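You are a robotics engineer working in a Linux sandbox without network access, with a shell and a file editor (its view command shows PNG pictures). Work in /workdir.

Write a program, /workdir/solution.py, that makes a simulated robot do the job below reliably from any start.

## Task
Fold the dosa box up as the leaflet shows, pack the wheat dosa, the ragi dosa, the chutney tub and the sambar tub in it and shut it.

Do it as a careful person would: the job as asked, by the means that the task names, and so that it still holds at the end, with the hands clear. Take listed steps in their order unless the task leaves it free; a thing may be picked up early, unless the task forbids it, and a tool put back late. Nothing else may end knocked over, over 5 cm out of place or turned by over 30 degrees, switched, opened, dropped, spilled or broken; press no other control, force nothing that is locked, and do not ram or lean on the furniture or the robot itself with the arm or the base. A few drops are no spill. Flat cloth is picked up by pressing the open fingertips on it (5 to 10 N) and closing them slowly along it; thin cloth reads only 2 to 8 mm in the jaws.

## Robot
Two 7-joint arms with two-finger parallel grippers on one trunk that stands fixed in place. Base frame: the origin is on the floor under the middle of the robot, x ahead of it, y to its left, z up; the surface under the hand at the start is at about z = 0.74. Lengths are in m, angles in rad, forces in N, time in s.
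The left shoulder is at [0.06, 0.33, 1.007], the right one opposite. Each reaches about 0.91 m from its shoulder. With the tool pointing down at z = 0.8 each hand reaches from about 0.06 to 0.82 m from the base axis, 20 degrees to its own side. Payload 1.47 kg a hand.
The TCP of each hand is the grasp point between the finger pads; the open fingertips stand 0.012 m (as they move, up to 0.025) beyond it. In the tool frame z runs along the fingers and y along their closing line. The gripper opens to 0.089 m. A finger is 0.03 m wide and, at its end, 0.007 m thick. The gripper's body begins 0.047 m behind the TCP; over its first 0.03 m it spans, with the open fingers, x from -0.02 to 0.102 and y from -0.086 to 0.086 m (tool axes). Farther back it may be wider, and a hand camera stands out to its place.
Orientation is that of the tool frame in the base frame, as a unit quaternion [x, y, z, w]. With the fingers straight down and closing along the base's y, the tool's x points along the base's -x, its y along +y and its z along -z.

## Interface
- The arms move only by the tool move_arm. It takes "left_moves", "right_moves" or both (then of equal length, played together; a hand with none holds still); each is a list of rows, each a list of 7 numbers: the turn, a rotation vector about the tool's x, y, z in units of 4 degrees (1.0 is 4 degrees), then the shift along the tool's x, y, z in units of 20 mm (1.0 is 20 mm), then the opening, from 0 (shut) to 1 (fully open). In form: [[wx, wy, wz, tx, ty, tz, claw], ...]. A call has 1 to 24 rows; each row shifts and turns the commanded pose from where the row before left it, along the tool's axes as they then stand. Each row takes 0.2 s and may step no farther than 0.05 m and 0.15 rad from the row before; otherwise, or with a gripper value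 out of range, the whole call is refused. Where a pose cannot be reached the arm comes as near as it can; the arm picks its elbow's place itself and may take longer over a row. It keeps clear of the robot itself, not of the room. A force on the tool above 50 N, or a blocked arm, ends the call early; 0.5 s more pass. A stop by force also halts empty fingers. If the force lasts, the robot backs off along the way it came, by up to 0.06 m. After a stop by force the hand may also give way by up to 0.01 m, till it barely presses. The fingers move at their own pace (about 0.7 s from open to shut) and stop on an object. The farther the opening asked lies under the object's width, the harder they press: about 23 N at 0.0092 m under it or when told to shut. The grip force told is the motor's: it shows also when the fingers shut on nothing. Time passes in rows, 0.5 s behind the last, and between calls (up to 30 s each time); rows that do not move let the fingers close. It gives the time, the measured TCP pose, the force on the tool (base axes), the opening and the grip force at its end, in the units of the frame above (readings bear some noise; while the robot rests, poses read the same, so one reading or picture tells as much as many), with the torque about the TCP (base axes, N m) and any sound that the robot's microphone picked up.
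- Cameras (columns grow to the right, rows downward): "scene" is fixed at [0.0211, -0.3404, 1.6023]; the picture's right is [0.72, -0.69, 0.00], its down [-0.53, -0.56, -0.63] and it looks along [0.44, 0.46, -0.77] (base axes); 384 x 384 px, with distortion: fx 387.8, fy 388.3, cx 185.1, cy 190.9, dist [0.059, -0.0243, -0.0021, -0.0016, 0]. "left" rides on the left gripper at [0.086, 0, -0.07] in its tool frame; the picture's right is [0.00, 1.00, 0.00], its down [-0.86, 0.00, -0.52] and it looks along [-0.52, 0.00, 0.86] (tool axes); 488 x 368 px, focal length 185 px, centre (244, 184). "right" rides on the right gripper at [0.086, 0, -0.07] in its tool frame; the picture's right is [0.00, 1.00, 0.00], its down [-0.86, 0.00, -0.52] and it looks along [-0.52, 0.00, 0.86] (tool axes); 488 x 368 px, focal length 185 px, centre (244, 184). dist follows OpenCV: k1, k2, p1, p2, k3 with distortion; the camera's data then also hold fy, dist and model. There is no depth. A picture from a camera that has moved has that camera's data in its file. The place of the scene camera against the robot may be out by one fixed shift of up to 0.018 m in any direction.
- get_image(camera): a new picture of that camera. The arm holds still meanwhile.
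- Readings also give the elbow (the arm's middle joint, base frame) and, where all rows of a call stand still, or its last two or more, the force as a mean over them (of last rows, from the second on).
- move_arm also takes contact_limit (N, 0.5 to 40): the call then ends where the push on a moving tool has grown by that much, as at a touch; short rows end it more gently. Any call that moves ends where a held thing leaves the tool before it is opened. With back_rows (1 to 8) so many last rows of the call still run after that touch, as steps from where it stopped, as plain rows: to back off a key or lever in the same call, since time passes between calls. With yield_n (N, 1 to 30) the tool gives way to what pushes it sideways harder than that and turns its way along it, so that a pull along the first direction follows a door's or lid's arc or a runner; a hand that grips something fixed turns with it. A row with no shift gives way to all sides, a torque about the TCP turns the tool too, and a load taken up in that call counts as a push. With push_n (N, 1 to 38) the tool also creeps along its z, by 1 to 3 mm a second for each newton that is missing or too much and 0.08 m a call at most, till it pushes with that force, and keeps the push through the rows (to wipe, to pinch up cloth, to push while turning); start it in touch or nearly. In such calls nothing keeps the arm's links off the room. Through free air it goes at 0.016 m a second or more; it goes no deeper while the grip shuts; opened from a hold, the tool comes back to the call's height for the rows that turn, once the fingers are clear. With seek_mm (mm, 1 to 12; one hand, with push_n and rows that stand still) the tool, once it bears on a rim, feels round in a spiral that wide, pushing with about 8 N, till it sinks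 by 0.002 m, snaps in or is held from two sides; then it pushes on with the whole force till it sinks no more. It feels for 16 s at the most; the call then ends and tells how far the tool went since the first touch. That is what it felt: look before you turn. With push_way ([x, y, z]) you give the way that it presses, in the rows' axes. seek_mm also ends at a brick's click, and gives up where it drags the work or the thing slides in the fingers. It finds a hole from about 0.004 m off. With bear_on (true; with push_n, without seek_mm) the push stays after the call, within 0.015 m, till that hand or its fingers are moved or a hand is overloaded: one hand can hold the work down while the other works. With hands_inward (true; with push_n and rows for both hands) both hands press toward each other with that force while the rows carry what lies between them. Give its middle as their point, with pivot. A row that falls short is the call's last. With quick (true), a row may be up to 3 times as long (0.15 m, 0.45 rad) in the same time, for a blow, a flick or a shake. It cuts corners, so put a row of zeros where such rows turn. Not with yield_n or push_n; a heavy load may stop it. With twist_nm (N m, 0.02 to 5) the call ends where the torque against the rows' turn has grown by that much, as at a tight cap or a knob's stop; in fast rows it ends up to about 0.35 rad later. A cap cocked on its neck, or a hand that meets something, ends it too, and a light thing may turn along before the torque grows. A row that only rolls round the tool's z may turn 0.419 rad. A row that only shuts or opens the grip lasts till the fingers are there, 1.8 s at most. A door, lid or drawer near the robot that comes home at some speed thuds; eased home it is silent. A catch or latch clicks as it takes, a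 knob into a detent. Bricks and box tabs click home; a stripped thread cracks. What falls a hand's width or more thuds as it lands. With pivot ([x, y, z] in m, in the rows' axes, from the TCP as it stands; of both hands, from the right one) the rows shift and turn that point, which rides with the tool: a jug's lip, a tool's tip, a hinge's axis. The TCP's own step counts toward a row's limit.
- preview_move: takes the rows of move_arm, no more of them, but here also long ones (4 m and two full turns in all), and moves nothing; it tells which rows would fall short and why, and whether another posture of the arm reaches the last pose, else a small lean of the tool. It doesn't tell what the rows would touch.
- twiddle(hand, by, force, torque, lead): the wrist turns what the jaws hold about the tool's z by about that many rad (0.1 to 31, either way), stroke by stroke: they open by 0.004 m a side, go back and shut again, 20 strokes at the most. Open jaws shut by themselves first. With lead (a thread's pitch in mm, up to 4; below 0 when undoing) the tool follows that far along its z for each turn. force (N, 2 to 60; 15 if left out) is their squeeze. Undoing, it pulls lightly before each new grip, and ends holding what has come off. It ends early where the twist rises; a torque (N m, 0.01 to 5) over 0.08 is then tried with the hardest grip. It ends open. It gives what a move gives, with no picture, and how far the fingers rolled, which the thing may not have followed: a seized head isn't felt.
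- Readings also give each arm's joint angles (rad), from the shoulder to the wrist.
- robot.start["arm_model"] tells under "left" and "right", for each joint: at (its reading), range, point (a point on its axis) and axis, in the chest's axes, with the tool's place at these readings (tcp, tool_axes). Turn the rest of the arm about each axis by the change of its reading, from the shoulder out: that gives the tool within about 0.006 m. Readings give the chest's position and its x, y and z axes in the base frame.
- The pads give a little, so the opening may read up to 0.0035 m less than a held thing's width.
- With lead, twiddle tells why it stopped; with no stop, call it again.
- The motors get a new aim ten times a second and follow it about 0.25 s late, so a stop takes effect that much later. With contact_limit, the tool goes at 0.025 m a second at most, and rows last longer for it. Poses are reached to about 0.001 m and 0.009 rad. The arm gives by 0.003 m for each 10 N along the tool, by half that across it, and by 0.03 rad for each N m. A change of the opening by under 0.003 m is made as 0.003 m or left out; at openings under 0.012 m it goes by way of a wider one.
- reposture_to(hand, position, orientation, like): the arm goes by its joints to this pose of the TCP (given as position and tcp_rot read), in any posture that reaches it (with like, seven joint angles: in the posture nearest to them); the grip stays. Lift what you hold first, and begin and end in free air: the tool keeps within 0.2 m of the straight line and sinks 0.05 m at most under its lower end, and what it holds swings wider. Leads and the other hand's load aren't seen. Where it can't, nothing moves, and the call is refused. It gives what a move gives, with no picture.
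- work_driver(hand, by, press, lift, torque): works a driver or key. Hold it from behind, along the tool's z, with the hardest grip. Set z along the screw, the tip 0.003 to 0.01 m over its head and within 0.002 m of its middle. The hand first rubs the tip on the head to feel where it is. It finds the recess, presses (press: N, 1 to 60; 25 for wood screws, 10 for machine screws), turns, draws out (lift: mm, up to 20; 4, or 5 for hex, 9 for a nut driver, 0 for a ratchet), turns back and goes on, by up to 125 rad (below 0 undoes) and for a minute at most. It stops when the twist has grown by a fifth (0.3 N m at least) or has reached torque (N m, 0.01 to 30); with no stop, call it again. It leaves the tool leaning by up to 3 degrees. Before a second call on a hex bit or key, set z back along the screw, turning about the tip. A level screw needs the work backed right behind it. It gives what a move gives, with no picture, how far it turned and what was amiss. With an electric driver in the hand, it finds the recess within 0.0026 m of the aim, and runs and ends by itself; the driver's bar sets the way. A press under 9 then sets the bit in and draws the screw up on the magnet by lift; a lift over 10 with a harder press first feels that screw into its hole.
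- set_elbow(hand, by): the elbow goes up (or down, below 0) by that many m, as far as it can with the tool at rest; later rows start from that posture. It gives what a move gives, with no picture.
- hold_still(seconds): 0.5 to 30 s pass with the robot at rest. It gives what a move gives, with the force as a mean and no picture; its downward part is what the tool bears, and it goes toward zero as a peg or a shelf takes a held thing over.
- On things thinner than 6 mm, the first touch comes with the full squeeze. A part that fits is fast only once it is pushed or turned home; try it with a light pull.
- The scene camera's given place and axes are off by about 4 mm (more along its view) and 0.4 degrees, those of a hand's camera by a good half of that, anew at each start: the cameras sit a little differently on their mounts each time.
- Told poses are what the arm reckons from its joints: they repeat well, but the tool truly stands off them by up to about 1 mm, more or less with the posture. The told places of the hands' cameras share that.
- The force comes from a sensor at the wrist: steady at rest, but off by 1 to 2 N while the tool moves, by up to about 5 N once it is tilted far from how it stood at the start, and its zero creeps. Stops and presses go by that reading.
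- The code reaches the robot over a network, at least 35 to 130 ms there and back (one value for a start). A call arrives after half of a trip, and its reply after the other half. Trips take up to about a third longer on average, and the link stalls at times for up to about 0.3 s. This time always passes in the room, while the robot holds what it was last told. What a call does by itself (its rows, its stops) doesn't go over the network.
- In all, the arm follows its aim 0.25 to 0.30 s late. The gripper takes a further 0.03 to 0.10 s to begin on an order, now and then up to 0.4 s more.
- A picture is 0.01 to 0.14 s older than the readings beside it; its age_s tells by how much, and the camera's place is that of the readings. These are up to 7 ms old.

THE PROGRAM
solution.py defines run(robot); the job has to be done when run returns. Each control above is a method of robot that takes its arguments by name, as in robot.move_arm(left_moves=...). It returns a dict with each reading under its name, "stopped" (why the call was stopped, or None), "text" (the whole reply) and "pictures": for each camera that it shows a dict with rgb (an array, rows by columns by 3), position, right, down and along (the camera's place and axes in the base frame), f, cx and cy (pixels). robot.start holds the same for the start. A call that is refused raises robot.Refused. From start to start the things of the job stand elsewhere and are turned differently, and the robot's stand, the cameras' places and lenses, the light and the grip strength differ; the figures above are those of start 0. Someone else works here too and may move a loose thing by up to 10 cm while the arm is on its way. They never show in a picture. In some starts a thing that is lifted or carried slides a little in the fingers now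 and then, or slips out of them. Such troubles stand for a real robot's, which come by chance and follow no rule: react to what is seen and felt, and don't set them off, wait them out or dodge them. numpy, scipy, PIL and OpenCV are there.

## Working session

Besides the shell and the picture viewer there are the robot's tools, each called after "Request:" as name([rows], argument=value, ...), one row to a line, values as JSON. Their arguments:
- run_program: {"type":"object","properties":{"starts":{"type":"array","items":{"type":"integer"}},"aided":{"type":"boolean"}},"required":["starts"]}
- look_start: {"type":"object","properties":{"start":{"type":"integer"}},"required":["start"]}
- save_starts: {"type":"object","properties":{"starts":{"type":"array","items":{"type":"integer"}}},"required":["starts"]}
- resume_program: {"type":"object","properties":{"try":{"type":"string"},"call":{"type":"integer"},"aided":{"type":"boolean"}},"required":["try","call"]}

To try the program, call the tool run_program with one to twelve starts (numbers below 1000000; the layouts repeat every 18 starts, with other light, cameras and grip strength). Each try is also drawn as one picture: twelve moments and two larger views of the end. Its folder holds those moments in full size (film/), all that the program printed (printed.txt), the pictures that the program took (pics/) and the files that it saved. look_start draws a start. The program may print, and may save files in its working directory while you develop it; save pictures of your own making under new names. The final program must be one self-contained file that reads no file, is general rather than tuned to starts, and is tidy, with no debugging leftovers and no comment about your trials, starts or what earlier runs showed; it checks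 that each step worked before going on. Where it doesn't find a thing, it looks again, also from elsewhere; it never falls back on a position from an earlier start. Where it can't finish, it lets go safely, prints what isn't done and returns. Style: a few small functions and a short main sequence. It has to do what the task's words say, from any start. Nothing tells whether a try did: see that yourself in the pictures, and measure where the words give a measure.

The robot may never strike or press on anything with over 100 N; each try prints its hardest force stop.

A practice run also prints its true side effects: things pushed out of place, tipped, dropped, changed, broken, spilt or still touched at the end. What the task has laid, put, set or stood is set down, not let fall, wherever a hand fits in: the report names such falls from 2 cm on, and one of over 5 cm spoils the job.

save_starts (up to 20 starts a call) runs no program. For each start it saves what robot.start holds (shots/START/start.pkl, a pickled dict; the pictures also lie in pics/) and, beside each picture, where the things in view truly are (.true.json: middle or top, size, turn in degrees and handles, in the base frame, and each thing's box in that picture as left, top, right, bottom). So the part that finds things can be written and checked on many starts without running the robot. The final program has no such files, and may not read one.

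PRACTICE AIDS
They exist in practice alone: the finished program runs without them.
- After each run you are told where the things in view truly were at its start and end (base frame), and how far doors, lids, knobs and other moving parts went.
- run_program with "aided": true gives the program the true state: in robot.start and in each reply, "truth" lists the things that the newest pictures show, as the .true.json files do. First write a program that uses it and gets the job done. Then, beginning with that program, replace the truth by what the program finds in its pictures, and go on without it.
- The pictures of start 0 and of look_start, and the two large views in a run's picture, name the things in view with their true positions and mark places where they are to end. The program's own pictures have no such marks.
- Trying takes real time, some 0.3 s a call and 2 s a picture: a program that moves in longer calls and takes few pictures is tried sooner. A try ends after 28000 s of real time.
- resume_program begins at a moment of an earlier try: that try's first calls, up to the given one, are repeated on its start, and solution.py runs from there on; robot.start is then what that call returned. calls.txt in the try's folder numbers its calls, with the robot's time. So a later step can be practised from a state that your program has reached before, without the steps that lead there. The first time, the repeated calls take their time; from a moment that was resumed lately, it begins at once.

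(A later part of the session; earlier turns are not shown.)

```bash
cd /workdir && wc -l src/*.py && cat src/g_job.py
```

```text
  242 src/a_core.py
   91 src/b_box.py
  333 src/c_see.py
  187 src/d_plan.py
  529 src/e_moves.py
  316 src/g_job.py
  191 src/z_dev.py
 1889 total


# ---------------------------------------------------------------- the job

class Cell:
    """The arms and what is known of the box and the room."""

    def __init__(self, robot):
        readings = dict(robot.start)
        self.arms = left, right = [Arm(robot, readings, side) for side in HALVES]
        left.other, right.other = right, left
        self.box, self.room = Box((0.5, 0.1, 0)), None


def refit(views, box, span):
    """The box as the pictures show it, sought within span if it is not where it was."""
    found = fit(views, box)
    if agreement(views, found) > 0.85:
        return found
    return max(found, fit(views, search(views, box, span)), key=lambda trial: agreement(views, trial))


def measure(cell, views, doubts=()):
    """Take the box's place and folds from these pictures and, for a doubtful fold, from closer by; or give False."""
    span = (0.12, 0.12, 32) if cell.room else (0.2, 0.3, 176)
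    box = cell.box
    for trials in doubts:
        fits = [refit(views, guess, span) for guess in (box, scan(views, box, trials)[0])]
        box = Box(max(fits, key=lambda trial: agreement(views, trial)).place, box.folds)
        best, clarity = scan(views, box, trials)
        if clarity < 4:
            spot = best.rim()[RIM.panel == list(PANELS).index([*trials[0]][-1])].mean(0)
            arm = min(cell.arms, key=lambda arm: np.linalg.norm(arm.aim.p - spot))
            glance(cell, arm, spot, (0, 60, -60, 120, -120, 180))
            views = [*views, View(arm)]
            best = scan(views, box, trials)[0]
        box = best
    box = refit(views, box, span)
    if agreement(views, box) > 0.65:
        cell.box = box
    return cell.box is box


def survey(cell, doubts=()):
    """Look over the whole table from high up; find the box and map what stands round it."""
    for x, y in ((0.37, 0.2), (0.43, 0.16), (0.33, 0.17)):
        travel(cell, {arm: Pose(np.array([x, HALVES[arm.side] * y, 1.08]), attitude(180), 0.0) for arm in cell.arms})
        views = [View(arm) for arm in cell.arms]
        if measure(cell, views, doubts):
            cell.room = Room(views, cell.box)
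            return views
    raise Trouble("the box is not to be seen")


def get_bearings(cell):
    """Find the blank, and learn from views of it from all sides how the cameras sit on the hands."""
    for _ in range(3):
        views = survey(cell)
        for arm in cell.arms:
            for cameras in ((70, 110, -70, -110), (0, 30, -30)):
                glance(cell, arm, cell.box.at(0.03, 0, 0), cameras)
                views.append(View(arm))
        cell.box = fit(views, cell.box, calibrate=True)
        if min(agreement([view], cell.box) for view in views) > 0.65:
            cell.room = Room(views[:2], cell.box)
            return
    raise Trouble("the pictures of the blank do not agree")


def glance(cell, arm, spot, cameras, z=0.94):
    """Bring a hand's camera over a spot of the table, or as near to it as there is room."""
    poses = [Pose(spot * LEVEL - back * X + z * Z, attitude(camera), 0.0) for back in (0, 0.05, 0.1) for camera in cameras]
    best = max(poses, key=lambda pose: min(margins(cell.room, arm, HERE, [pose])[0][0], AMPLE))
    travel(cell, {arm: best, arm.other: parked(arm.other)})


def track(cell, arms, doubts=()):
    """Measure the box anew from where these hands are; gives how far it has strayed."""
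    before = cell.box
    if not measure(cell, [View(arm) for arm in arms], doubts):
        raise Trouble("the box is not where it was")
    return np.linalg.norm(cell.box.rim() - before.rim(), axis=1).max()


def take_up(cell, move):
    """Bring the hands over their places for a move, following the box if it strays."""
    for _ in range(3):
        margin, arm, how, aid = choose(cell, move)
        if margin < -0.01:
            break
        other = move.helping(cell.box, aid)[0] if move.helps else parked(arm.other)
        travel(cell, {arm: move.poses(cell.box, how)[0], arm.other: other})
        if track(cell, [arm]) < 0.015:
            return arm, how, aid
    raise Trouble("the hands cannot get at the box")


def withdraw(cell, *arms):
    for arm in arms:
        arm.unbear()
        if arm.aim.p[2] < HOVER - 0.005:
            arm.run(over(arm.aim))


def carry_out(cell, move):
    arm, how, aid = take_up(cell, move)
    move.tried += ((arm, how), (arm.other, aid))
    if move.helps:
        move.brace(arm.other, cell.box, aid)
        track(cell, [arm])
    move.perform(arm, cell.box, how)
    cell.box = move.outcome(cell.box)
    withdraw(cell, arm, arm.other)
    track(cell, cell.arms if move.helps else [arm], move.doubts)


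def achieve(cell, move, later=()):
    """Make a move until the pictures show that it has worked; the later ones count if the box has to slide."""
    for _ in range(4):
        for earlier in move.first(cell.box):
            achieve(cell, earlier, [move, *later])
        try:
            if not isinstance(move, Slide) and cell.box.can_slide() and choose(cell, move)[0] < 0.002:
                make_room(cell, [move, *later])
            carry_out(cell, move)
            if move.done(cell.box):
                return
        except Trouble as trouble:
            print("Trying again:", trouble)
            let_go(cell)
            may_topple = cell.box.folds.get("base", 0) > 12 and not isinstance(move, Tip)
            survey(cell, Tip.doubts * may_topple + move.doubts)
    raise Trouble("the card does not stay as it is folded")


def make_room(cell, moves):
    """Slide the box to where the hands can make these moves on it."""
    for _ in range(4):
        survey(cell)
        goal = place_for(cell, moves)
        if apart(goal, cell.box.place) > 0.006:
            slides = [Slide(cell.box, cell.box.place + share * (goal - cell.box.place)) for share in (1, 0.7, 0.4)]
            achieve(cell, max(slides, key=lambda slide: min(choose(cell, slide)[0], 0)))
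        if apart(goal, cell.box.place) < 0.012:
            return


def work(cell, moves):
    make_room(cell, moves)
    for k, move in enumerate(moves):
        achieve(cell, move, moves[k + 1:])


def let_go(cell):
    """Free both hands and raise them."""
    for arm in sorted(cell.arms, key=lambda arm: arm.give is not None):
        arm.sync()
        if arm.give is None and arm.read("gripper_force") > 2 and arm.pose().w > 0.001:
            arm.run(Pose(w=min(arm.pose().w + 0.02, FULL)))
        withdraw(cell, arm)


def spot_food(cell, view, food):
    return find_food(view, food, cell.room, cell.box)


def locate(cell, arm, name):
    """Look for a food from here, then from over the board and the tray, then from high up."""
    for spot, z in ((None, None), (cell.room.board_middle, 1.02), (cell.box.o, 0.94)):
        if z:
            glance(cell, arm, spot, (180, 150, 120, 90), z)
        found = spot_food(cell, View(arm), FOODS[name])
        if found:
            return found
    for view in survey(cell):
        found = spot_food(cell, view, FOODS[name])
        if found:
            return found
    raise Trouble(f"the {name} is not to be seen")


def is_packed(box, food, point, turn):
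    askew = abs(sin(turn - box.place[2])) * (food.length - food.width) / 2
    return np.all(np.abs(((point - box.o) @ box.R)[:2] - food.spot) + askew < 0.014)


def approach(cell, arm, name, found):
    """Bring the open hand close over a food, following it if it strays; gives the move and its poses."""
    seen = {name: found}
    for _ in range(5):
        move = Carry(arm, cell.box, name, seen)
        margin, _, how, _ = choose(cell, move)
        if margin < -0.02:
            break
        around = move.poses(cell.box, how)[0]
        travel(cell, {arm: around, arm.other: parked(arm.other)})
        view, found = peer(cell, arm, FOODS[name], around)
        others = {other: find_food(view, FOODS[other], cell.room, cell.box) for other in FOODS if other != name}
        seen.update({other: place for other, place in others.items() if place}, **{name: found})
        if np.linalg.norm(found[0] - move.point) < 0.015:
            move = Carry(arm, cell.box, name, seen)
            for way in move.ways:
                if abs(way[0] - how[0]) < 12:
                    return move, move.poses(cell.box, way)
    raise Trouble("the hand cannot get at the food")


def peer(cell, arm, food, around):
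    """Look at a food from close over it, else from a little aside; gives the picture and the food's place."""
    near = Pose(around.p + Carry.OVER * Z, around.R)
    for shift in ((0, 0, 0), (0, 0.06, -0.07), (0, -0.06, -0.07), (-0.06, 0, -0.1), (0.05, 0, -0.1)):
        arm.run(Pose(near.p + near.R @ shift, near.R), STAY)
        view = View(arm)
        found = spot_food(cell, view, food)
        if found:
            if any(shift):
                arm.go(near)
            return view, found
    raise Trouble("the food is not where it was")


def fetch(cell, arm, name, found):
    """Take a food and set it down in the tray; if it slips or the tray has strayed, put it back."""
    move, way = approach(cell, arm, name, found)
    move.grasp(arm, way[0])
    before, slips = cell.box, arm.slips
    why = arm.run(*[pose._replace(w=None) for pose in way[1:]], step=0.025, carrying=True)
    if not why and not (measure(cell, [View(arm)]) and apart(cell.box.place, before.place) < 0.01):
        why = "the box has strayed"
    if why:
        put_back(arm, way)
    else:
        set_down(arm, holding(move.food, cell.box.at(*move.food.spot, CARD), cell.box.place[2] + 180))
    if why or arm.slips > slips:
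        raise Trouble(why or "the food slipped in the fingers")
    withdraw(cell, arm)


def put_in(cell, arm, name):
    """Pack a food, until it has been set down in the tray and is seen lying at its spot."""
    arm.bumps = []
    for _ in range(7):
        try:
            found = locate(cell, arm, name)
            if len(arm.bumps) > 1 and is_packed(cell.box, FOODS[name], *found):
                return
            fetch(cell, arm, name, found)
            track(cell, [arm])
            if is_packed(cell.box, FOODS[name], *locate(cell, arm, name)):
                return
        except Trouble as trouble:
            print("Trying again:", trouble)
            let_go(cell)
            make_room(cell, [Lay(arm), Shut()])
    raise Trouble(f"the {name} does not get into the box")


def side(half):
    spots = [(u, -0.04 * HALVES[half]) for u in (0, 0.05, -0.05)]
    return Crease(half + " side", 0.0485, 11, 154, 6, 87, spots, shifts=(0, 0.035, -0.035))


def front():
    return Crease("front wall", 0.1015, 7, 90, 3, 45, [(0.04, -0.04), (0.04, 0.04), (0.05, 0)])


def wing(half):
    return Crease(half + " wing", 0.0395, 8, 154, 5, 87, [(u, -0.045 * HALVES[half]) for u in (0.2275, 0.2)])


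def flap():
    return Crease("flap", 0.04, 9, 120, 0.5, 60, [(0.2, v) for v in (0, 0.045, -0.045)])


def fold_tray(cell):
    first, second = sorted(map(side, HALVES), key=lambda move: -choose(cell, move)[0])
    achieve(cell, first)
    work(cell, [second, *map(Ears, HALVES), front(), Roll()])


def fold_lid(cell):
    work(cell, [Tip(*Tip.BACK), *map(wing, HALVES), flap(), Tip(0)])


def pack(cell):
    arm = min(cell.arms, key=lambda arm: np.linalg.norm(arm.chain.shoulder - cell.room.board_middle))
    make_room(cell, [Lay(arm), Shut()])
    missing = list(FOODS)
    for _ in range(3):
        for name in missing:
            put_in(cell, arm, name)
        glance(cell, arm, cell.box.o, (cell.box.place[2] + 180,))
        track(cell, [arm])
        missing = [name for name, food in FOODS.items() if not is_packed(cell.box, food, *locate(cell, arm, name))]
        if not missing:
            return
    raise Trouble("the food does not stay in its places")


def shut(cell):
    achieve(cell, Shut())


STEPS = {"find the blank": get_bearings, "fold the sides, the ears and the front wall": fold_tray,
         "fold the back wall, the wings and the flap": fold_lid, "pack the food": pack, "shut the lid": shut}


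def run(robot):
    cell = Cell(robot)
    for k, step in enumerate(STEPS.values()):
        try:
            step(cell)
        except Trouble as trouble:
            print(f"Stopped, as {trouble}. Not done: {', '.join(list(STEPS)[k:])}.")
            return let_go(cell)
    print("The box is folded, packed and shut.")
```

```bash
cd /workdir && grep -v "^      #" runs/059_start181/log.txt | cut -c1-220 | tail -120
```

```text
== 0 find the blank (#0 t0)
  #6 t6 survey[0] (0.568 0.181 97.9) err [-0.8  2.8 -0.3] 
  #16 t28 bearings[1] (0.571 0.181 98.0) err [-0.6  0.5 -0.1] 
== 1 fold the sides, the ears and the front wall (#16 t28)
  #20 t39 track[2] (0.573 0.183 98.1) err [ 0.3 -1.6 -0.1] 
 > Crease right side: left (True, 0.035) aid ((-0.05, 0.04), 90)  (#20)
  #26 t46 track[3] (0.573 0.183 98.0) err [ 0.3 -1.7 -0.1] 
  #41 t76 track[4] (0.565 0.180 98.9) err [-0.1  0.9 -0. ] rs 83/84 rfe -10/-9 rbe -9/-8
  #47 t86 survey[5] (0.565 0.180 98.9) err [-0.1  0.9 -0. ] rs 85/84 rfe -9 rbe -8/-8
  #51 t107 track[6] (0.566 0.180 99.1) err [-0.5 -0.2  0.1] rs 85/84 rfe -8/-9 rbe -9/-8
 > Slide [ 0.4901  0.0223 17.9312]: left (-1, 0) aid None  (#51)
  #57 t119 track[7] (0.490 0.023 17.9) err [ 1.1 -0.9 -0.3] rs 85/84 rfe -8/-9 rbe -9/-8
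  #61 t126 track[8] (0.489 0.022 18.1) err [-0.6 -1.3 -0. ] rs 86/84 rfe -8/-9 rbe -9/-8
 > Crease left side: left (False, -0.035) aid ((0, -0.04), 270)  (#61)
  #67 t133 track[9] (0.489 0.022 18.1) err [-0.7 -1.2 -0.1] rs 86/84 rfe -8/-9 rbe -9/-8
  #82 t162 track[10] (0.488 0.020 17.7) err [-0.7 -0.8  0.4] ls 85/87 lfe -17/-17 lbe -16/-17 rs 84/84 rfe -8/-9 rbe -10/-8
  #85 t171 track[11] (0.487 0.021 17.6) err [-1.   0.7  0.2] ls 87/87 lfe -17/-17 lbe -16/-17 rs 86/84 rfe -8/-9 rbe -9/-8
 > Ears left: left 180 aid ((0, -0.045), 270)  (#85)
  #90 t178 track[12] (0.487 0.021 17.7) err [-0.8  0.7 -0.1] ls 87/87 lfe -18/-17 lbe -16/-17 rs 87/84 rfe -9/-9 rbe -9/-8
  #106 t216 track[13] (0.486 0.019 17.6) err [-0.8 -0.7  0.3] ls 87/88 lfe 85/82 lbe 86/84 rs 84/84 rfe -8/-9 rbe -9/-8
  #109 t228 track[14] (0.486 0.018 17.7) err [-1.  -1.3  0.3] ls 88/88 lfe 84/82 lbe 86/84 rs 85/84 rfe -7/-9 rbe -9/-8
 > Ears right: right 0 aid ((0, 0.045), 45)  (#109)
  #113 t233 track[15] (0.487 0.019 17.7) err [-0.7 -1.3  0.4] ls 87/88 lfe 83/82 lbe 86/84 rs 85/84 rfe -7/-9 rbe -9/-8
  #132 t275 track[16] (0.485 0.020 17.6) err [-1.1 -1.9 -0.2] ls 88/88 lfe 84/82 lbe 85/84 rs 85/85 rfe 84/83 rbe 82/82
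  #136 t287 survey[17] (0.486 0.021 17.6) err [-0.3 -1.3 -0.2] ls 88/88 lfe 81/82 lbe 85/84 rs 85/85 rfe 84/83 rbe 83/82
  #140 t300 track[18] (0.485 0.021 17.6) err [-1.3 -0.5 -0.1] ls 88/88 lfe 81/82 lbe 85/84 rs 87/85 rfe 85/83 rbe 83/82
 > Slide [ 0.5311  0.1182 71.585 ]: left (1, 0) aid None  (#140)
  #146 t309 track[19] (0.531 0.118 71.7) err [-0.5 -0.4 -0. ] ls 88/88 lfe 81/82 lbe 85/84 rs 87/85 rfe 85/83 rbe 82/82
  #151 t317 track[20] (0.532 0.118 71.4) err [-0.6 -1.  -0.3] ls 88/88 lfe 81/82 lbe 85/84 rs 87/85 rfe 85/83 rbe 82/82
 > Crease front wall: right (False, 0) aid ((0.04, -0.04), 0)  (#151)
  #157 t324 track[21] (0.531 0.118 71.5) err [-0.7 -0.7 -0.2] ls 88/88 lfe 81/82 lbe 85/84 rs 87/85 rfe 85/83 rbe 82/82
  #172 t352 track[22] (0.529 0.120 71.6) err [-1.  -0.8 -0.4] fw 46/46 ls 86/84 lfe 82/82 lbe 85/84 rs 84/83 rfe 85/83 rbe 83/82
  #176 t360 track[23] (0.529 0.119 71.6) err [-1.7 -0.9 -0.4] fw 47/46 ls 84/84 lfe 83/82 lbe 86/84 rs 84/83 rfe 84/83 rbe 83/82
 > Roll : right -90 aid ((0.05, 0), 0)  (#176)
  #181 t367 track[24] (0.530 0.119 71.4) err [-1.6 -1.1 -0.6] fw 47/45 ls 85/84 lfe 83/82 lbe 86/84 rs 84/83 rfe 83/83 rbe 83/82
   #190 heard: click, click
  #196 t396 track[25] (0.527 0.120 71.2) err [-0.9 -0.3  0.2] fw 90/89 wt 90/89 iw 90/90 ls 90/90 lfe 90/90 lbe 84/84 rs 90/89 rfe 90/90 rbe 81/82
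== 2 fold the back wall, the wings and the flap (#196 t396)
  #201 t411 survey[26] (0.526 0.120 71.3) err [-1.   0.4  0.3] fw 90/89 wt 90/89 iw 90/90 ls 90/90 lfe 90/90 lbe 84/84 rs 90 rfe 90/90 rbe 81/82
  #205 t426 track[27] (0.526 0.120 71.1) err [-0.8  0.3  0.1] fw 90/89 wt 90/89 iw 90/90 ls 90/90 lfe 90/90 lbe 85/84 rs 90/89 rfe 90/90 rbe 81/82
 > Slide [ 0.4888 -0.0148 26.2543]: left (1, 0) aid None  (#205)
  #211 t434 track[28] (0.489 -0.015 26.3) err [-1.   0.3  0.3] fw 90/89 wt 90/89 iw 90/90 ls 90/90 lfe 90/90 lbe 85/84 rs 90/89 rfe 90/90 rbe 82/82
  #213 t436 track[29] (0.489 -0.015 26.5) err [-0.6  0.4  0.5] fw 90/89 wt 90/89 iw 90/90 ls 90/90 lfe 90/90 lbe 85/84 rs 90/89 rfe 90/90 rbe 83/82
 > Tip : left (1, 0) aid None  (#213)
  #224 t459 track[30] (0.490 -0.014 26.2)  TIP 37 fw 90/89 wt 90/89 iw 90/90 bw 37/37 ls 90/90 lfe 90/90 lbe 85/85 rs 90/89 rfe 90/90 rbe 84/85
  #229 t468 track[31] (0.492 -0.014 26.3) err [ 0.  -0.9  0.3] TIP 37/37 fw 90 wt 90/89 iw 90 bw 37/37 ls 90/90 lfe 90 lbe 85/85 rs 90/89 rfe 90 rbe 84/85
 > Crease left wing: left (False, 0) aid ((0.2, -0.045), 225)  (#229)
  #235 t476 track[32] (0.491 -0.014 26.3) err [-0.3 -0.9  0.2] TIP 37/37 fw 90 wt 90 iw 90 bw 37/37 ls 90/90 lfe 90 lbe 85/85 rs 90/89 rfe 90 rbe 84/84
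  #250 t505 track[33] (0.489 -0.016 26.3) err [-1.9 -1.6  0.3] TIP 36/36 fw 90 wt 90/89 iw 90 bw 36/36 ls 90/90 lfe 90 lbe 84/85 lw 89/88 rs 90/89 rfe 90 rbe 84/84
  #257 t525 survey[34] (0.490 -0.015 26.0)  TIP 36 fw 90/89 wt 90/89 iw 90/90 bw 36 ls 90/90 lfe 90/90 lbe 84/85 lw 88/88 rs 90/89 rfe 90/90 rbe 84/84
  #261 t538 track[35] (0.489 -0.014 26.1)  TIP 36 fw 90/89 wt 90/89 iw 90/90 bw 36/36 ls 90/90 lfe 90/90 lbe 85/85 lw 88/88 rs 90/89 rfe 90/90 rbe 83
 > Slide [ 0.5199 -0.1046 98.0258]: left (1, 0) aid None  (#261)
  #267 t547 track[36] (0.521 -0.107 97.9)  TIP 36 fw 90/89 wt 90/89 iw 90/90 bw 36/37 ls 90/90 lfe 90/90 lbe 84/85 lw 88/88 rs 90/89 rfe 90/90 rbe 82
  #272 t556 track[37] (0.521 -0.105 97.8) err [-0.5 -0.9  0.3] TIP 36/36 fw 90 wt 90/89 iw 90 bw 36/37 ls 90/90 lfe 90 lbe 84/85 lw 88/88 rs 90/89 rfe 90 rbe 82/84
 > Crease right wing: left (False, 0) aid ((0.2, 0.045), 180)  (#272)
  #276 t561 track[38] (0.520 -0.105 97.8) err [-0.7 -0.9  0.3] TIP 36/36 fw 90 wt 90/89 iw 90 bw 36/36 ls 90/90 lfe 90 lbe 84/85 lw 88/88 rs 90/89 rfe 90 rbe 82/84
  #291 t590 track[39] (0.519 -0.106 97.8) err [-1.1  1.  -0.3] TIP 34/36 fw 90 wt 90/89 iw 90 bw 34/36 ls 90/90 lfe 90 lbe 84/85 lw 87/88 rs 90/89 rfe 90 rbe 83/84 rw 90/88
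  #296 t600 track[40] (0.519 -0.106 97.6) err [-0.5  0.7 -0.5] TIP 34/36 fw 90 wt 90/89 iw 90 bw 34/36 ls 90/90 lfe 90 lbe 84/85 lw 88/88 rs 90/89 rfe 90 rbe 83/84 rw 90/88
 > Crease flap: left (False, 0) aid ((0.2, 0), 180)  (#296)
  #302 t607 track[41] (0.520 -0.106 97.6) err [-0.5  0.4 -0.4] TIP 34/36 fw 90 wt 90/89 iw 90 bw 34/36 ls 90/90 lfe 90 lbe 84/85 lw 88/88 rs 90/89 rfe 90 rbe 83/84 rw 90/88
  #317 t629 track[42] (0.518 -0.109 97.7) err [-2.6  1.7 -0.4] TIP 37/35 fw 90 wt 90/89 iw 90 bw 37/36 f 60/64 ls 90/90 lfe 90 lbe 85/85 lw 88/88 rs 90/89 rfe 90 rbe 82/84 rw 89/88
  #324 t644 track[43] (0.520 -0.107 97.6)  TIP 36 fw 90/89 wt 90/89 iw 90/90 bw 36/36 f 60 ls 90/90 lfe 90/90 lbe 85 lw 88 rs 90/89 rfe 90/90 rbe 82/84 rw 89
 > Tip : right (-1, 0) aid None  (#324)
   #330 right hand out of reach, approached as far as the arm can: row 1 (row 1: the arm can't take that pose from this posture; short by 0.0 m and 0.052 rad)
Trying again: the right hand was held up: a row fell short
  #337 t663 survey[44] (0.527 -0.114 92.2) err [-2.6 -0.3 -1.3] TIP 19/19 fw 90/89 wt 90/89 iw 90/90 bw 19 l 0/-2 f 69/64 ls 90/90 lfe 90/90 lbe 85/84 lw 89/88 rs 90 rfe 90/90 rbe 81 rw 86
  #341 t674 track[45] (0.528 -0.118 93.3)  TIP 19 fw 90/89 wt 90/89 iw 90/90 bw 19/30 f 69 ls 90/90 lfe 90/90 lbe 84/84 lw 86 rs 90/92 rfe 90/90 rbe 79/88 rw 82
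 > Tip : right (1, 0) aid None  (#341)
   #347 right hand out of reach, approached as far as the arm can: row 1 (row 1: the arm can't take that pose from this posture; short by 0.0 m and 0.105 rad)
Trying again: the right hand was held up: a row fell short
  #353 t692 survey[46] (0.529 -0.127 98.3) err [-1.5 -0.2  0.3] TIP 30/30 fw 90/89 wt 90/89 iw 90/90 bw 30 l 0/-2 f 63/64 ls 90/92 lfe 90/90 lbe 84/88 lw 87/88 rs 90 rfe 90/90 rbe 80 rw 85
  #357 t703 track[47] (0.527 -0.128 97.3)  TIP 28 fw 90/89 wt 90/89 iw 90/90 bw 28/32 f 63 ls 90/92 lfe 90/90 lbe 84 lw 88 rs 90/92 rfe 90/90 rbe 80/88 rw 88
 > Tip : right (-1, 0) aid None  (#357)
  #366 t714 track[48] (0.534 -0.154 81.2)  TIP 33 fw 90/89 wt 90/92 iw 90/87 bw 33/35 l -0 f 63 ls 90/92 lfe 90/90 lbe 84 lw 89 rs 90/92 rfe 90/90 rbe 80/88 rw 88
  #369 t719 track[49] (0.534 -0.154 81.0)  TIP 33 fw 90/89 wt 90/92 iw 90/87 bw 33/35 l 0 f 63 ls 90/92 lfe 90/90 lbe 84 lw 89 rs 90/92 rfe 90/90 rbe 81/88 rw 88
 > Tip : right (-1, 0) aid None  (#369)
  #378 t731 track[50] (0.532 -0.181 79.8)  TIP 0 fw 90/89 wt 90/92 iw 90/87 bw 18/32 l -2 f 63 ls 90 lfe 90/90 lbe 84 lw 88 rs 90/92 rfe 90/90 rbe 81/88 rw 90/88
== 3 pack the food (#378 t731)
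  #383 t740 survey[51] (0.537 -0.185 81.1)  TIP 0 fw 90/89 wt 90/92 iw 90/87 bw 17 l -1 f 66/64 ls 90/92 lfe 90/90 lbe 84/88 lw 81/88 rs 90/92 rfe 90/90 rbe 82 rw 87
   !! track the box is not where it was
  #387 t749 track[52] (0.537 -0.185 81.1)  TIP 0 fw 90/89 wt 90/92 iw 90/87 bw 17/32 l -1 f 66 ls 90/92 lfe 90/90 lbe 84/88 lw 81 rs 90/92 rfe 90/90 rbe 82/88 rw 87
Trying again: the box is not where it was
Traceback (most recent call last):
  File "solution.py", line 1507, in achieve
    carry_out(cell, move)
    ~~~~~~~~~^^^^^^^^^^^^
  File "solution.py", line 1488, in carry_out
    arm, how, aid = take_up(cell, move)
                    ~~~~~~~^^^^^^^^^^^^
  File "solution.py", line 1825, in g
    out = f(cell, move)
  File "solution.py", line 1475, in take_up
    if track(cell, [arm]) < 0.015:
       ~~~~~^^^^^^^^^^^^^
  File "solution.py", line 1807, in g
    out = f(cell, *a, **kw)
  File "solution.py", line 1463, in track
    raise Trouble("the box is not where it was")
<run_path>.Trouble: the box is not where it was

During handling of the above exception, another exception occurred:

Traceback (most recent call last):
  File "solution.py", line 1878, in run
    step(cell)
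    ~~~~^^^^^^
  File "solution.py", line 1669, in pack
    make_room(cell, [Lay(arm), Shut()])
    ~~~~~~~~~^^^^^^^^^^^^^^^^^^^^^^^^^^
  File "solution.py", line 1525, in make_room
    achieve(cell, max(slides, key=lambda slide: min(choose(cell, slide)[0], 0)))
    ~~~~~~~^^^^^^^^^^^^^^^^^^^^^^^^^^^^^^^^^^^^^^^^^^^^^^^^^^^^^^^^^^^^^^^^^^^^^
  File "solution.py", line 1514, in achieve
    survey(cell, Tip.doubts * may_topple + move.doubts)
                 ~~~~~~~~~~~^~~~~~~~~~~~
TypeError: can't multiply sequence by non-int of type 'numpy.bool'
```

```bash
cd /workdir && cat src/a_core.py src/b_box.py
```

```text
"""Fold the dosa box as its leaflet shows, pack the two dosas and the two tubs, and shut it.

Box axes: u runs from the front wall toward the lid, v to its left, z up from the table.
Lengths are in metres; angles are in degrees, except those of the joints.
"""
import re
from collections import namedtuple
from itertools import product

import cv2
import numpy as np
from scipy.ndimage import distance_transform_edt, map_coordinates
from scipy.optimize import least_squares
from scipy.spatial.transform import Rotation as Rot

TABLE, CARD, BOARD, FULL = 0.7403, 0.003, 0.01, 0.089
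X, Y, Z = np.eye(3)
LEVEL = X + Y

Pose = namedtuple("Pose", "p R w", defaults=(None, None, None))  # TCP, tool axes, opening
STAY = Pose()


class Trouble(Exception):
    """A step did not go as it should."""


# ---------------------------------------------------------------- geometry

def unit(v):
    return v / np.maximum(np.linalg.norm(v, axis=-1, keepdims=True), 1e-12)


def sin(deg):
    return np.sin(np.radians(deg))


def cos(deg):
    return np.cos(np.radians(deg))


def heading(deg):
    return np.array([cos(deg), sin(deg), 0.0])


def rot(axis, deg):
    x, y, z = axis
    K = np.array([[0, -z, y], [z, 0, -x], [-y, x, 0]])
    return np.eye(3) + np.multiply.outer(sin(deg), K) + np.multiply.outer(1 - cos(deg), K @ K)


def attitude(camera, lean_to=0.0, lean=0.0):
    """Fingers down, the camera's side toward one heading, the wrist leaning toward another."""
    return rot(heading(lean_to + 90), lean) @ rot(Z, camera) @ rot(X, 180)


def tip(w):
    """How far the fingertips stand beyond the TCP at this opening."""
    return np.sqrt(0.055 ** 2 - (w / 2 - 0.0089) ** 2) - 0.03004


def tips_at(point, R, w, x=0.0, y=0.0):
    """The pose that puts a spot (x, y) of the fingertips' plane on a point."""
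    return Pose(point - R @ [x, y, tip(w)], R, w)


def gap(a, b):
    """The least room between two sets of balls (x, y, z, radius)."""
    apart = np.linalg.norm(a[..., :, None, :3] - b[..., None, :, :3], axis=-1)
    return (apart - a[..., :, None, 3] - b[..., None, :, 3]).min(axis=(-1, -2))


# ---------------------------------------------------------------- the arms

class Chain:
    """An arm's geometry; all methods take many postures at once."""

    HAND = np.array([(0, 0, 0, 0.035), (0, 0.035, -0.06, 0.04), (0, -0.035, -0.06, 0.04),
                     (0, 0, -0.115, 0.06), (0.08, 0, -0.08, 0.04), (0.045, 0, -0.13, 0.035),
                     (0, 0, -0.2, 0.058)])
    LINKS = ((0, 3, 0.065, 4), (3, 4, 0.06, 7), (4, 6, 0.06, 2))

    def __init__(self, start, side):
        model, chest = start["arm_model"][side], np.array(start["chest axes"])
        points = np.array(model["point"] + [model["tcp"]]) @ chest + start["chest position"]
        self.shoulder, self.links = points[0], np.diff(points, axis=0)
        self.axes = unit(np.array(model["axis"]) @ chest)
        self.tool = (np.array(model["tool_axes"]) @ chest).T
        self.at, self.range = np.array(model["at"]), np.array(model["range"])
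        self.span = np.linalg.norm(np.diff(points[[0, 3, 4]], axis=0), axis=1).sum()

    def forward(self, q):
        """The joints' places with the TCP as the last, the joints' axes and the tool's axes."""
        R = np.tile(np.eye(3), (len(q), 1, 1))
        points, axes = [R[:, 0] * 0 + self.shoulder], []
        for axis, link, angle in zip(self.axes, self.links, np.degrees(q - self.at).T):
            axes.append(R @ axis)
            R = R @ rot(axis, angle)
            points.append(points[-1] + R @ link)
        return np.stack(points, 1), np.stack(axes, 1), R @ self.tool

    def solve(self, p, R):
        """Postures with the elbow on top, and how far each is from the arm's limits."""
        sense, moved = np.sign(self.axes[0, 2]), [0, 1, 3, 4, 5, 6]
        bearing = np.arctan2(*(p - self.shoulder).T[1::-1])
        q = np.tile([0, 0.3, 0, 1.5, 0, 1.2, 0], (len(p), 1))
        q[:, 0], q[:, 6] = sense * bearing, sense * (bearing - np.arctan2(R[:, 1, 0], R[:, 0, 0]))
        for _ in range(10):
            points, axes, tool = self.forward(q)
            miss = np.c_[p - points[:, 7], 0.15 * np.cross(tool, R, axis=1).sum(2)]
            J = np.concatenate([np.cross(axes, points[:, 7:] - points[:, :7]), 0.3 * axes], 2)[:, moved]
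            change = np.linalg.solve(J @ J.transpose(0, 2, 1) + 2e-4 * np.eye(6), J @ miss[..., None])[..., 0]
            q[:, moved] += change / np.maximum(1, np.abs(change).max(1, keepdims=True) / 0.5)
            q[:, 3] = np.clip(q[:, 3], 0.5, 3.1)
        q = (q + np.pi) % (2 * np.pi) - np.pi
        angles = np.c_[q - self.range[:, 0], self.range[:, 1] - q, q[:, 5] - 0.2].min(1)
        stretch = self.span - 0.015 - np.linalg.norm(points[:, 4] - self.shoulder, axis=1)
        return q, np.minimum(0.15 * angles - 0.01, stretch) - 10 * np.linalg.norm(miss, axis=1)

    def balls(self, q):
        """Balls (x, y, z, radius) that cover the hand and the arm, the fingers first."""
        points, _, tool = self.forward(q)
        parts = [(points[:, 7] + tool @ ball[:3], ball[3]) for ball in self.HAND]
        parts += [(points[:, a] + t * (points[:, b] - points[:, a]), radius)
                  for a, b, radius, n in self.LINKS for t in np.linspace(0, 1, n)]
        parts += [(points[:, 0] - down * Z, 0.07) for down in (0.1, 0.2)]
        return np.stack([np.c_[p, np.full(len(q), radius)] for p, radius in parts], 1)


def rows_of(start, way, step):
    """The poses, one for each row, that lead through these waypoints."""
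    poses = [start]
    for goal in way:
        now = poses[-1]
        goal = Pose(*(a if b is None else b for a, b in zip(now, goal)))
        turn = Rot.from_matrix(now.R.T @ goal.R).as_rotvec()
        n = max(1, int(np.ceil(max(np.linalg.norm(goal.p - now.p) / step, np.linalg.norm(turn) / 0.14) - 1e-6)))
        poses += [Pose(now.p + t * (goal.p - now.p), now.R @ Rot.from_rotvec(t * turn).as_matrix(),
                       now.w + t * (goal.w - now.w)) for t in np.arange(1, n + 1) / n]
    return poses[1:]


def row(a, b):
    turn = Rot.from_matrix(a.R.T @ b.R).as_rotvec(degrees=True)
    return np.r_[turn / 4, a.R.T @ (b.p - a.p) / 0.02, np.clip(b.w / FULL, 0, 1)].tolist()


class Arm:
    """One arm with its hand. Both arms share one dict of the newest readings."""

    def __init__(self, robot, readings, side):
        self.robot, self.readings, self.side = robot, readings, side
        self.chain = Chain(robot.start, side)
        self.aim = self.pose()
        self.give, self.slips, self.bumps = None, 0, []
        self.mount, self.white = np.zeros(6), None
        self.other = None

    def read(self, name):
        return np.array(self.readings[f"{self.side}_{name}"], float)

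    def pose(self):
        return Pose(self.read("position"), Rot.from_quat(self.read("tcp_rot")).as_matrix(),
                    float(self.read("grip_width")))

    def force(self):
        return self.read("ft_force")

    def balls(self):
        return self.chain.balls(self.read("joint angles")[None])[0]

    def call(self, control, **arguments):
        try:
            reply = getattr(self.robot, control)(**arguments)
        except self.robot.Refused as refusal:
            raise Trouble(f"the robot refused a call ({refusal})") from refusal
        clicks = "".join(re.findall(r"heard:.*", reply["text"])).count("click")
        self.readings.update(reply, clicks=self.readings.get("clicks", 0) + clicks)
        return self.readings

    def wait(self, seconds):
        self.call("hold_still", seconds=seconds)

    def sync(self):
        self.aim = self.pose()._replace(w=self.aim.w)

    def run(self, *way, step=0.04, carrying=False, **options):
        """Move through the waypoints; gives the reason if the move ended early."""
        poses = rows_of(self.aim, way, step)
        while poses:
            part = poses[:24]
            rows = [row(a, b) for a, b in zip([self.aim] + part, part)]
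            reply = self.call("move_arm", **{self.side + "_moves": rows}, **options)
            self.aim = part[-1]
            why = reply["stopped"] or ("a row fell short" if "short" in reply["text"] else None)
            if why:
                self.sync()
                self.slips += "left the tool" in why
                if carrying or "left the tool" not in why:
                    return why
                done = max(int(re.search(r"row (\d+)", why).group(1)) - 1, 0)
                poses = rows_of(self.aim, poses[done:], step * 1.01)
            else:
                poses = poses[24:]
        return None

    def go(self, *way, **options):
        """Move through the waypoints, all of them."""
        why = self.run(*way, **options)
        if why:
            raise Trouble(f"the {self.side} hand was held up: {why}")

    def reposture(self, q):
        if np.abs(q - self.read("joint angles")).max() > 0.03:
            points, _, tool = self.chain.forward(q[None])
            self.call("reposture_to", hand=self.side, position=points[0, 7].tolist(),
                      orientation=Rot.from_matrix(tool[0]).as_quat().tolist(), like=q.tolist())
            self.sync()

    def by(self, *shifts, **options):
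        self.go(*[Pose(self.aim.p + shift) for shift in shifts], **options)

    def bear(self, against):
        """Press the card onto the table and keep pressing, braced against a push on it."""
        p, R, _ = self.aim
        slant = (0.42 * unit((self.chain.shoulder - p) * LEVEL) - 0.2 * R[:, 2]) * LEVEL - Z
        self.give = -0.011 * slant
        self.go(*[STAY] * 8, push_n=33 / np.linalg.norm(slant), push_way=list(R.T @ unit(slant)), bear_on=True)
        for _ in range(3):
            off = (self.force() - against) * LEVEL
            if np.linalg.norm(off) < 2.5 and self.force()[2] > 25:
                break
            self.give -= 0.0004 * off
            self.go(Pose(self.aim.p + 0.0004 * off), STAY, STAY, push_n=33, push_way=list(R.T @ -Z), bear_on=True)

    def unbear(self):
        """Ease off the way the arm has given, so that the card stays where it is."""
        if self.give is not None:
            give, self.give = self.give, None
            self.sync()
            self.by(give / 2, give, give + 0.004 * Z, give + 0.05 * Z, step=0.02)
            self.sync()


# ---------------------------------------------------------------- the box

Panel = namedtuple("Panel", "parent hinge out outline")  # as it lies in the flat blank
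SIDE, END, WALL = 0.1015, 0.0865, 0.048  # the base's half width and half length, the walls' height
HALVES = {"left": 1, "right": -1}


def mirrored(*corners):
    return [*corners, *[(u, -v) for u, v in corners[::-1]]]


PANELS = {
    "base": Panel(None, (END, 0), 180, mirrored((-END, SIDE), (END, SIDE))),
    "front wall": Panel("base", (-END, 0), 180, mirrored((-0.1345, SIDE), (-END, SIDE))),
    "wall top": Panel("front wall", (-0.1345, 0), 180, mirrored((-0.1415, 0.0985), (-0.1345, 0.0985))),
    "inner wall": Panel("wall top", (-0.1415, 0), 180, mirrored(
        (-0.1877, 0.039), (-0.1905, 0.04), (-0.1905, 0.072), (-0.1877, 0.073), (-0.1877, 0.0962), (-0.1415, 0.0985))),
    "back wall": Panel("base", (END, 0), 0, mirrored((END, SIDE), (0.1345, SIDE))),
    "lid": Panel("back wall", (0.1345, 0), 0, mirrored((0.1345, 0.0965), (0.297, 0.0965))),
    "flap": Panel("lid", (0.297, 0), 0, mirrored((0.297, 0.0925), (0.3375, 0.0805))),
}
for half, g in HALVES.items():
    for name, parent, hinge, out, outline in (
            ("side", "base", (0, SIDE), 90, ((-0.0835, SIDE), (0.083, SIDE), (0.083, 0.15), (-0.0835, 0.15))),
            ("front ear", half + " side", (-0.0835, 0), 180,
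             ((-0.0835, 0.105), (-0.1425, 0.105), (-0.1425, 0.138), (-0.1225, 0.148), (-0.0835, 0.148))),
            ("back ear", half + " side", (0.083, 0), 0,
             ((0.083, 0.105), (0.138, 0.105), (0.138, 0.138), (0.118, 0.148), (0.083, 0.148))),
            ("wing", "lid", (0.2275, 0.0965), 90,
             ((0.14, 0.0965), (0.147, 0.1125), (0.16, 0.125), (0.181, 0.1365), (0.277, 0.1365), (0.292, 0.0965)))):
        PANELS[f"{half} {name}"] = Panel(parent, (hinge[0], g * hinge[1]), g * out, [(u, g * v) for u, v in outline])


class Box:
    """The box at a place (x, y, yaw) with the angles of its folds; the base's is that of tipping over backward."""

    def __init__(self, place=(0, 0, 0), folds=()):
        self.place, self.folds = np.array(place, float), dict(folds)
        self.o, self.R = np.r_[self.place[:2], TABLE], rot(Z, self.place[2])

    def at(self, u, v, z):
        return self.o + self.R @ [u, v, z]

    def attitude(self, camera, lean_to=0.0, lean=0.0):
        return self.R @ attitude(camera, lean_to, lean)

    def folded(self, folds):
        return Box(self.place, {**self.folds, **dict(folds)})

    def can_slide(self):
        """Whether a side stands up by which to take it."""
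        return any(self.folds.get(half + " side", 0) > 70 for half in HALVES)

    def frames(self):
        """For each panel the turn and the shift that take it from the flat blank to where it is."""
        frames = {None: (self.R, self.o)}
        for name, panel in PANELS.items():
            R, shift = frames[panel.parent]
            turn = rot(heading(panel.out - 90), self.folds[name]) if self.folds.get(name) else np.eye(3)
            hinge = np.r_[panel.hinge, CARD / 2]
            frames[name] = R @ turn, shift + R @ (hinge - turn @ hinge)
        return frames

    def points(self, panels, flat):
        """Where points of the flat blank are, each on the panel of that number."""
        turns, shifts = map(np.array, zip(*list(self.frames().values())[1:]))
        return np.einsum("nij,nj->ni", turns[panels], flat) + shifts[panels]

    def rim(self):
        return self.points(RIM.panel, RIM.point)

    def balls(self):
        return np.c_[self.rim()[::3], np.zeros(len(RIM.panel[::3]))]


def sample_rims():
    """Points round each panel: its number, the point, the rim's direction and whether it is a cut edge."""
    samples = []
    for number, (name, panel) in enumerate(PANELS.items()):
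        corners = np.c_[panel.outline, np.full(len(panel.outline), CARD / 2)]
        creases = [p for other, p in PANELS.items() if other == name != "base" or p.parent == name]
        for a, b in zip(corners, np.roll(corners, -1, 0)):
            cut = all(np.abs(([a, b] - np.r_[p.hinge, 0]) @ heading(p.out)).max() > 0.001 for p in creases)
            n = max(1, round(np.linalg.norm(b - a) / 0.007))
            samples += [(number, a + (k + 0.5) / n * (b - a), unit(b - a), cut) for k in range(n)]
    return namedtuple("Rim", "panel point along cut")(*map(np.array, zip(*samples)))


RIM = sample_rims()
```

```bash
cd /workdir && cat src/d_plan.py
```

```text
# ---------------------------------------------------------------- planning

HOVER, AMPLE = 0.9, 0.015  # the TCP's height between jobs; the margin of reach and room that is enough
PARK = {"left": np.array([0.32, 0.48, 0.97]), "right": np.array([0.40, -0.28, 0.97])}
HERE = np.zeros((1, 3))


def over(pose, height=HOVER):
    return pose._replace(p=np.r_[pose.p[:2], max(pose.p[2], height)])


def parked(arm, up=0.0):
    return Pose(PARK[arm.side] + up * Z, attitude(0), 0.0)


def margins(room, arm, places, poses):
    """How much reach and room an arm has on its way through poses, for the box at each place; and its balls."""
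    poses = [over(poses[0]), *poses, over(poses[-1])][:len(poses) + min(len(poses), 2)]
    p = placed(places, np.array([pose.p for pose in poses]))
    R = rot(Z, places[:, 2])[:, None] @ np.array([pose.R for pose in poses])
    q, limits = arm.chain.solve(p.reshape(-1, 3), R.reshape(-1, 3, 3))
    balls = arm.chain.balls(q).reshape(len(places), -1, 4)
    leaps = np.abs(np.diff(q.reshape(len(places), -1, 7), axis=1)).max((1, 2))
    margin = np.minimum(limits.reshape(len(places), -1).min(1), room.around(balls) + 0.01) - (leaps > 2.5)
    tips = [p + R @ [x, y * (w / 2 + 0.006), tip(w)] for p, R, w in poses for x in (-0.015, 0.015) for y in (-1, 1)]
    for height, clearance in ((0.012, room.ground), (0.006, room.inboard)):
        low = np.array([point for point in tips if point[2] < TABLE + height])
        if len(low):
            margin = np.minimum(margin, clearance(placed(places, low)))
    return margin, balls


def aids(cell, move, box, places, arm):
    """Each aid that the other arm may give, or its rest, with its margins and its balls for the box at each place."""
    if not move.helps:
        balls = arm.chain.balls(posture(arm, parked(arm))[None])
        return [(None, np.full(len(places), np.inf), balls.repeat(len(places), 0))]
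    found = []
    for aid in [aid for aid in move.helps if move.admits(box, aid)]:
        margin, balls = margins(cell.room, arm, places, move.helping(box, aid))
        spare = move.firm - np.linalg.norm((balls[:, 0, :3] - arm.chain.shoulder) * LEVEL, axis=1)
        found.append((aid, move.rate(np.minimum(margin, spare), arm, aid), balls))
    return found


def assess(cell, move, box, places):
    """For the box at each place the best margin of a move, and its working arm, its way and the other hand's aid."""
    best, choices = np.full(len(places), -0.03), [(None, None, None)] * len(places)
    for arm in [arm for arm in cell.arms if arm.side in move.hands]:
        helps = None
        for how in move.ways:
            margin, balls = margins(cell.room, arm, places, move.poses(box, how))
            margin = move.rate(np.minimum(margin, move.leeway(cell, places, how)), arm, how)
            if helps is None and np.any(margin > best):
                helps = aids(cell, move, box, places, arm.other)
            for aid, its_margin, its_balls in helps or []:
                both = np.minimum(margin, its_margin)
                for k in np.flatnonzero(both > best):
                    room = min(both[k], gap(balls[k], its_balls[k]) + 0.015)
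                    if room > best[k]:
                        best[k], choices[k] = room, (arm, how, aid)
    return best, choices


def choose(cell, move):
    """The best way to make a move with the box where it is: its margin, arm, way and aid."""
    best, choices = assess(cell, move, cell.box, HERE)
    return best[0], *choices[0]


def room_at(cell, places):
    """How much room the box has at each place; below zero also where it cannot slide there straight."""
    now, rim = cell.box.place, (cell.box.rim() - cell.box.o) @ cell.box.R
    rim = rim[distance_to_hull(rim) < 0.012][::2]
    here, there = cell.room.ground(placed(now[None], rim)), cell.room.ground(placed(places, rim))
    room = np.minimum(there, cell.room.inboard(placed(places, np.array([0 * X, 0.2 * X]))) - 0.06)
    for t in np.linspace(0, 1, 25)[1:-1]:
        free = np.flatnonzero(room > 0)
        passing = cell.room.ground(placed(now + t * (places[free] - now), rim))
        room[free[passing < np.minimum(np.minimum(here, there[free]), 0.012) - 0.004]] = -1
    return room


def distance_to_hull(points):
    hull = cv2.convexHull(points[:, :2].astype(np.float32))
    return np.array([cv2.pointPolygonTest(hull, (x, y), True) for x, y, _ in points])


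def best_place(cell, moves, places, known):
    """Of these places the one that best unites room for the moves with a short slide; and its merit."""
    box, room, cost = Box(folds=cell.box.folds), room_at(cell, places), 0.02 * apart(places, cell.box.place)
    merit, order = np.full(len(places), -0.02), np.argsort(cost)
    for some in np.array_split(order[room[order] > 0], np.sum(room > 0) // 60 + 1):
        margin = np.minimum(room[some], AMPLE)
        for move in moves:
            alive = margin - cost[some] > merit.max()
            some, margin = some[alive], margin[alive]
            new = [k for k in some if (move, *places[k]) not in known]
            if new:
                known.update(zip([(move, *places[k]) for k in new], assess(cell, move, box, places[new])[0]))
            margin = np.minimum(margin, [known[(move, *places[k])] for k in some])
        merit[some] = margin - cost[some]
    return places[np.argmax(merit)], merit.max()


def place_for(cell, moves):
    """The nearest place at which the box can have these moves made, or as many of the first ones as can be."""
    step, known = np.array([0.03, 0.03, 12]), {}
    for count in range(len(moves), 0, -1):
        place, merit = best_place(cell, moves[:count], grid(cell.box.place, (0.24, 0.24, 108), step), known)
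        for finer in (2, 4) if merit > -0.02 else ():
            place, merit = best_place(cell, moves[:count], grid(place, step / finer, step / finer), known)
        if merit > (0.002 if count > 1 else -0.015):
            return place
    raise Trouble("there is no room on the table to work on the box")


def apart(places, place):
    return np.linalg.norm((places - place) * [1, 1, 0.003], axis=-1)


def is_free(cell, arm, postures, others, least):
    """Whether the arm keeps as clear on its way through these postures as it is at their ends."""
    path = np.concatenate([np.linspace(a, b, 3 + int(np.abs(b - a).max() / 0.1)) for a, b in zip(postures, postures[1:])])
    balls = arm.chain.balls(path)
    room = [gap(balls, others), np.min(balls[:, :7, 2] - balls[:, :7, 3], axis=1) - TABLE - 0.05]
    if cell.room:
        room += [gap(balls, cell.box.balls()), cell.room.around(balls)]
    return room[0][-1] > least and all(r.min() > min(r[0], r[-1], 0.02) - 0.008 for r in room)


def posture(arm, pose):
    return arm.chain.solve(pose.p[None], pose.R[None])[0][0]


def route(cell, arm, now, goal, least):
    """Postures that lead an arm from where it now is to a goal, straight or drawn in toward its shoulder; or None."""
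    start, ways = now[arm], [[goal]]
    for up in (0, 0.1):
        rest = posture(arm, parked(arm, up))
        for turns in ((start[0], goal[0]), (rest[0], rest[0])):
            early, late = (np.r_[turn, rest[1:6], q[6]] for turn, q in zip(turns, (start, goal)))
            ways += [[early, goal], [late, goal], [early, late, goal]]
    others = arm.other.chain.balls(now[arm.other][None])[0]
    return next((way for way in ways if is_free(cell, arm, [start, *way], others, least)), None)


def routes(cell, goals):
    """The steps (arm, posture) that bring the arms to these postures past each other."""
    start = {arm: arm.read("joint angles") for arm in cell.arms}
    final = gap(*[arm.chain.balls(q[None])[0] for arm, q in {**start, **goals}.items()])
    aside = [(arm, np.r_[posture(arm, parked(arm))[:6], start[arm][6]]) for arm in goals]
    for least, first, order in product((min(final, 0.02) - 0.005, -0.02), ([], *[[step] for step in aside], aside), (1, -1)):
        now, steps = dict(start), []
        for arm, goal in first + list(goals.items())[::order]:
            way = route(cell, arm, now, goal, least)
            if way is None:
                break
            steps += [(arm, q) for q in way]
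            now[arm] = goal
        else:
            return steps
    raise Trouble("the arms find no free way")


def travel(cell, goals):
    """Bring hands over their poses, high enough to clear the box."""
    height = max(HOVER, cell.box.rim()[:, 2].max() + 0.05)
    for left in (2, 1, 0):
        try:
            for arm in goals:
                if arm.aim.p[2] < height - 0.005:
                    arm.go(over(arm.aim, height))
            for arm, q in routes(cell, {arm: posture(arm, over(pose, height)) for arm, pose in goals.items()}):
                arm.reposture(q)
            break
        except Trouble:
            if not left:
                raise
            for arm in cell.arms:
                upright = attitude(np.degrees(np.arctan2(arm.aim.R[1, 0], arm.aim.R[0, 0])))
                arm.run(Pose(R=upright), Pose(arm.aim.p + 0.06 * unit(parked(arm, 0.1).p - arm.aim.p)))
    for arm, pose in goals.items():
        if abs(arm.aim.w - pose.w) > 0.002:
            arm.go(Pose(w=pose.w))
```

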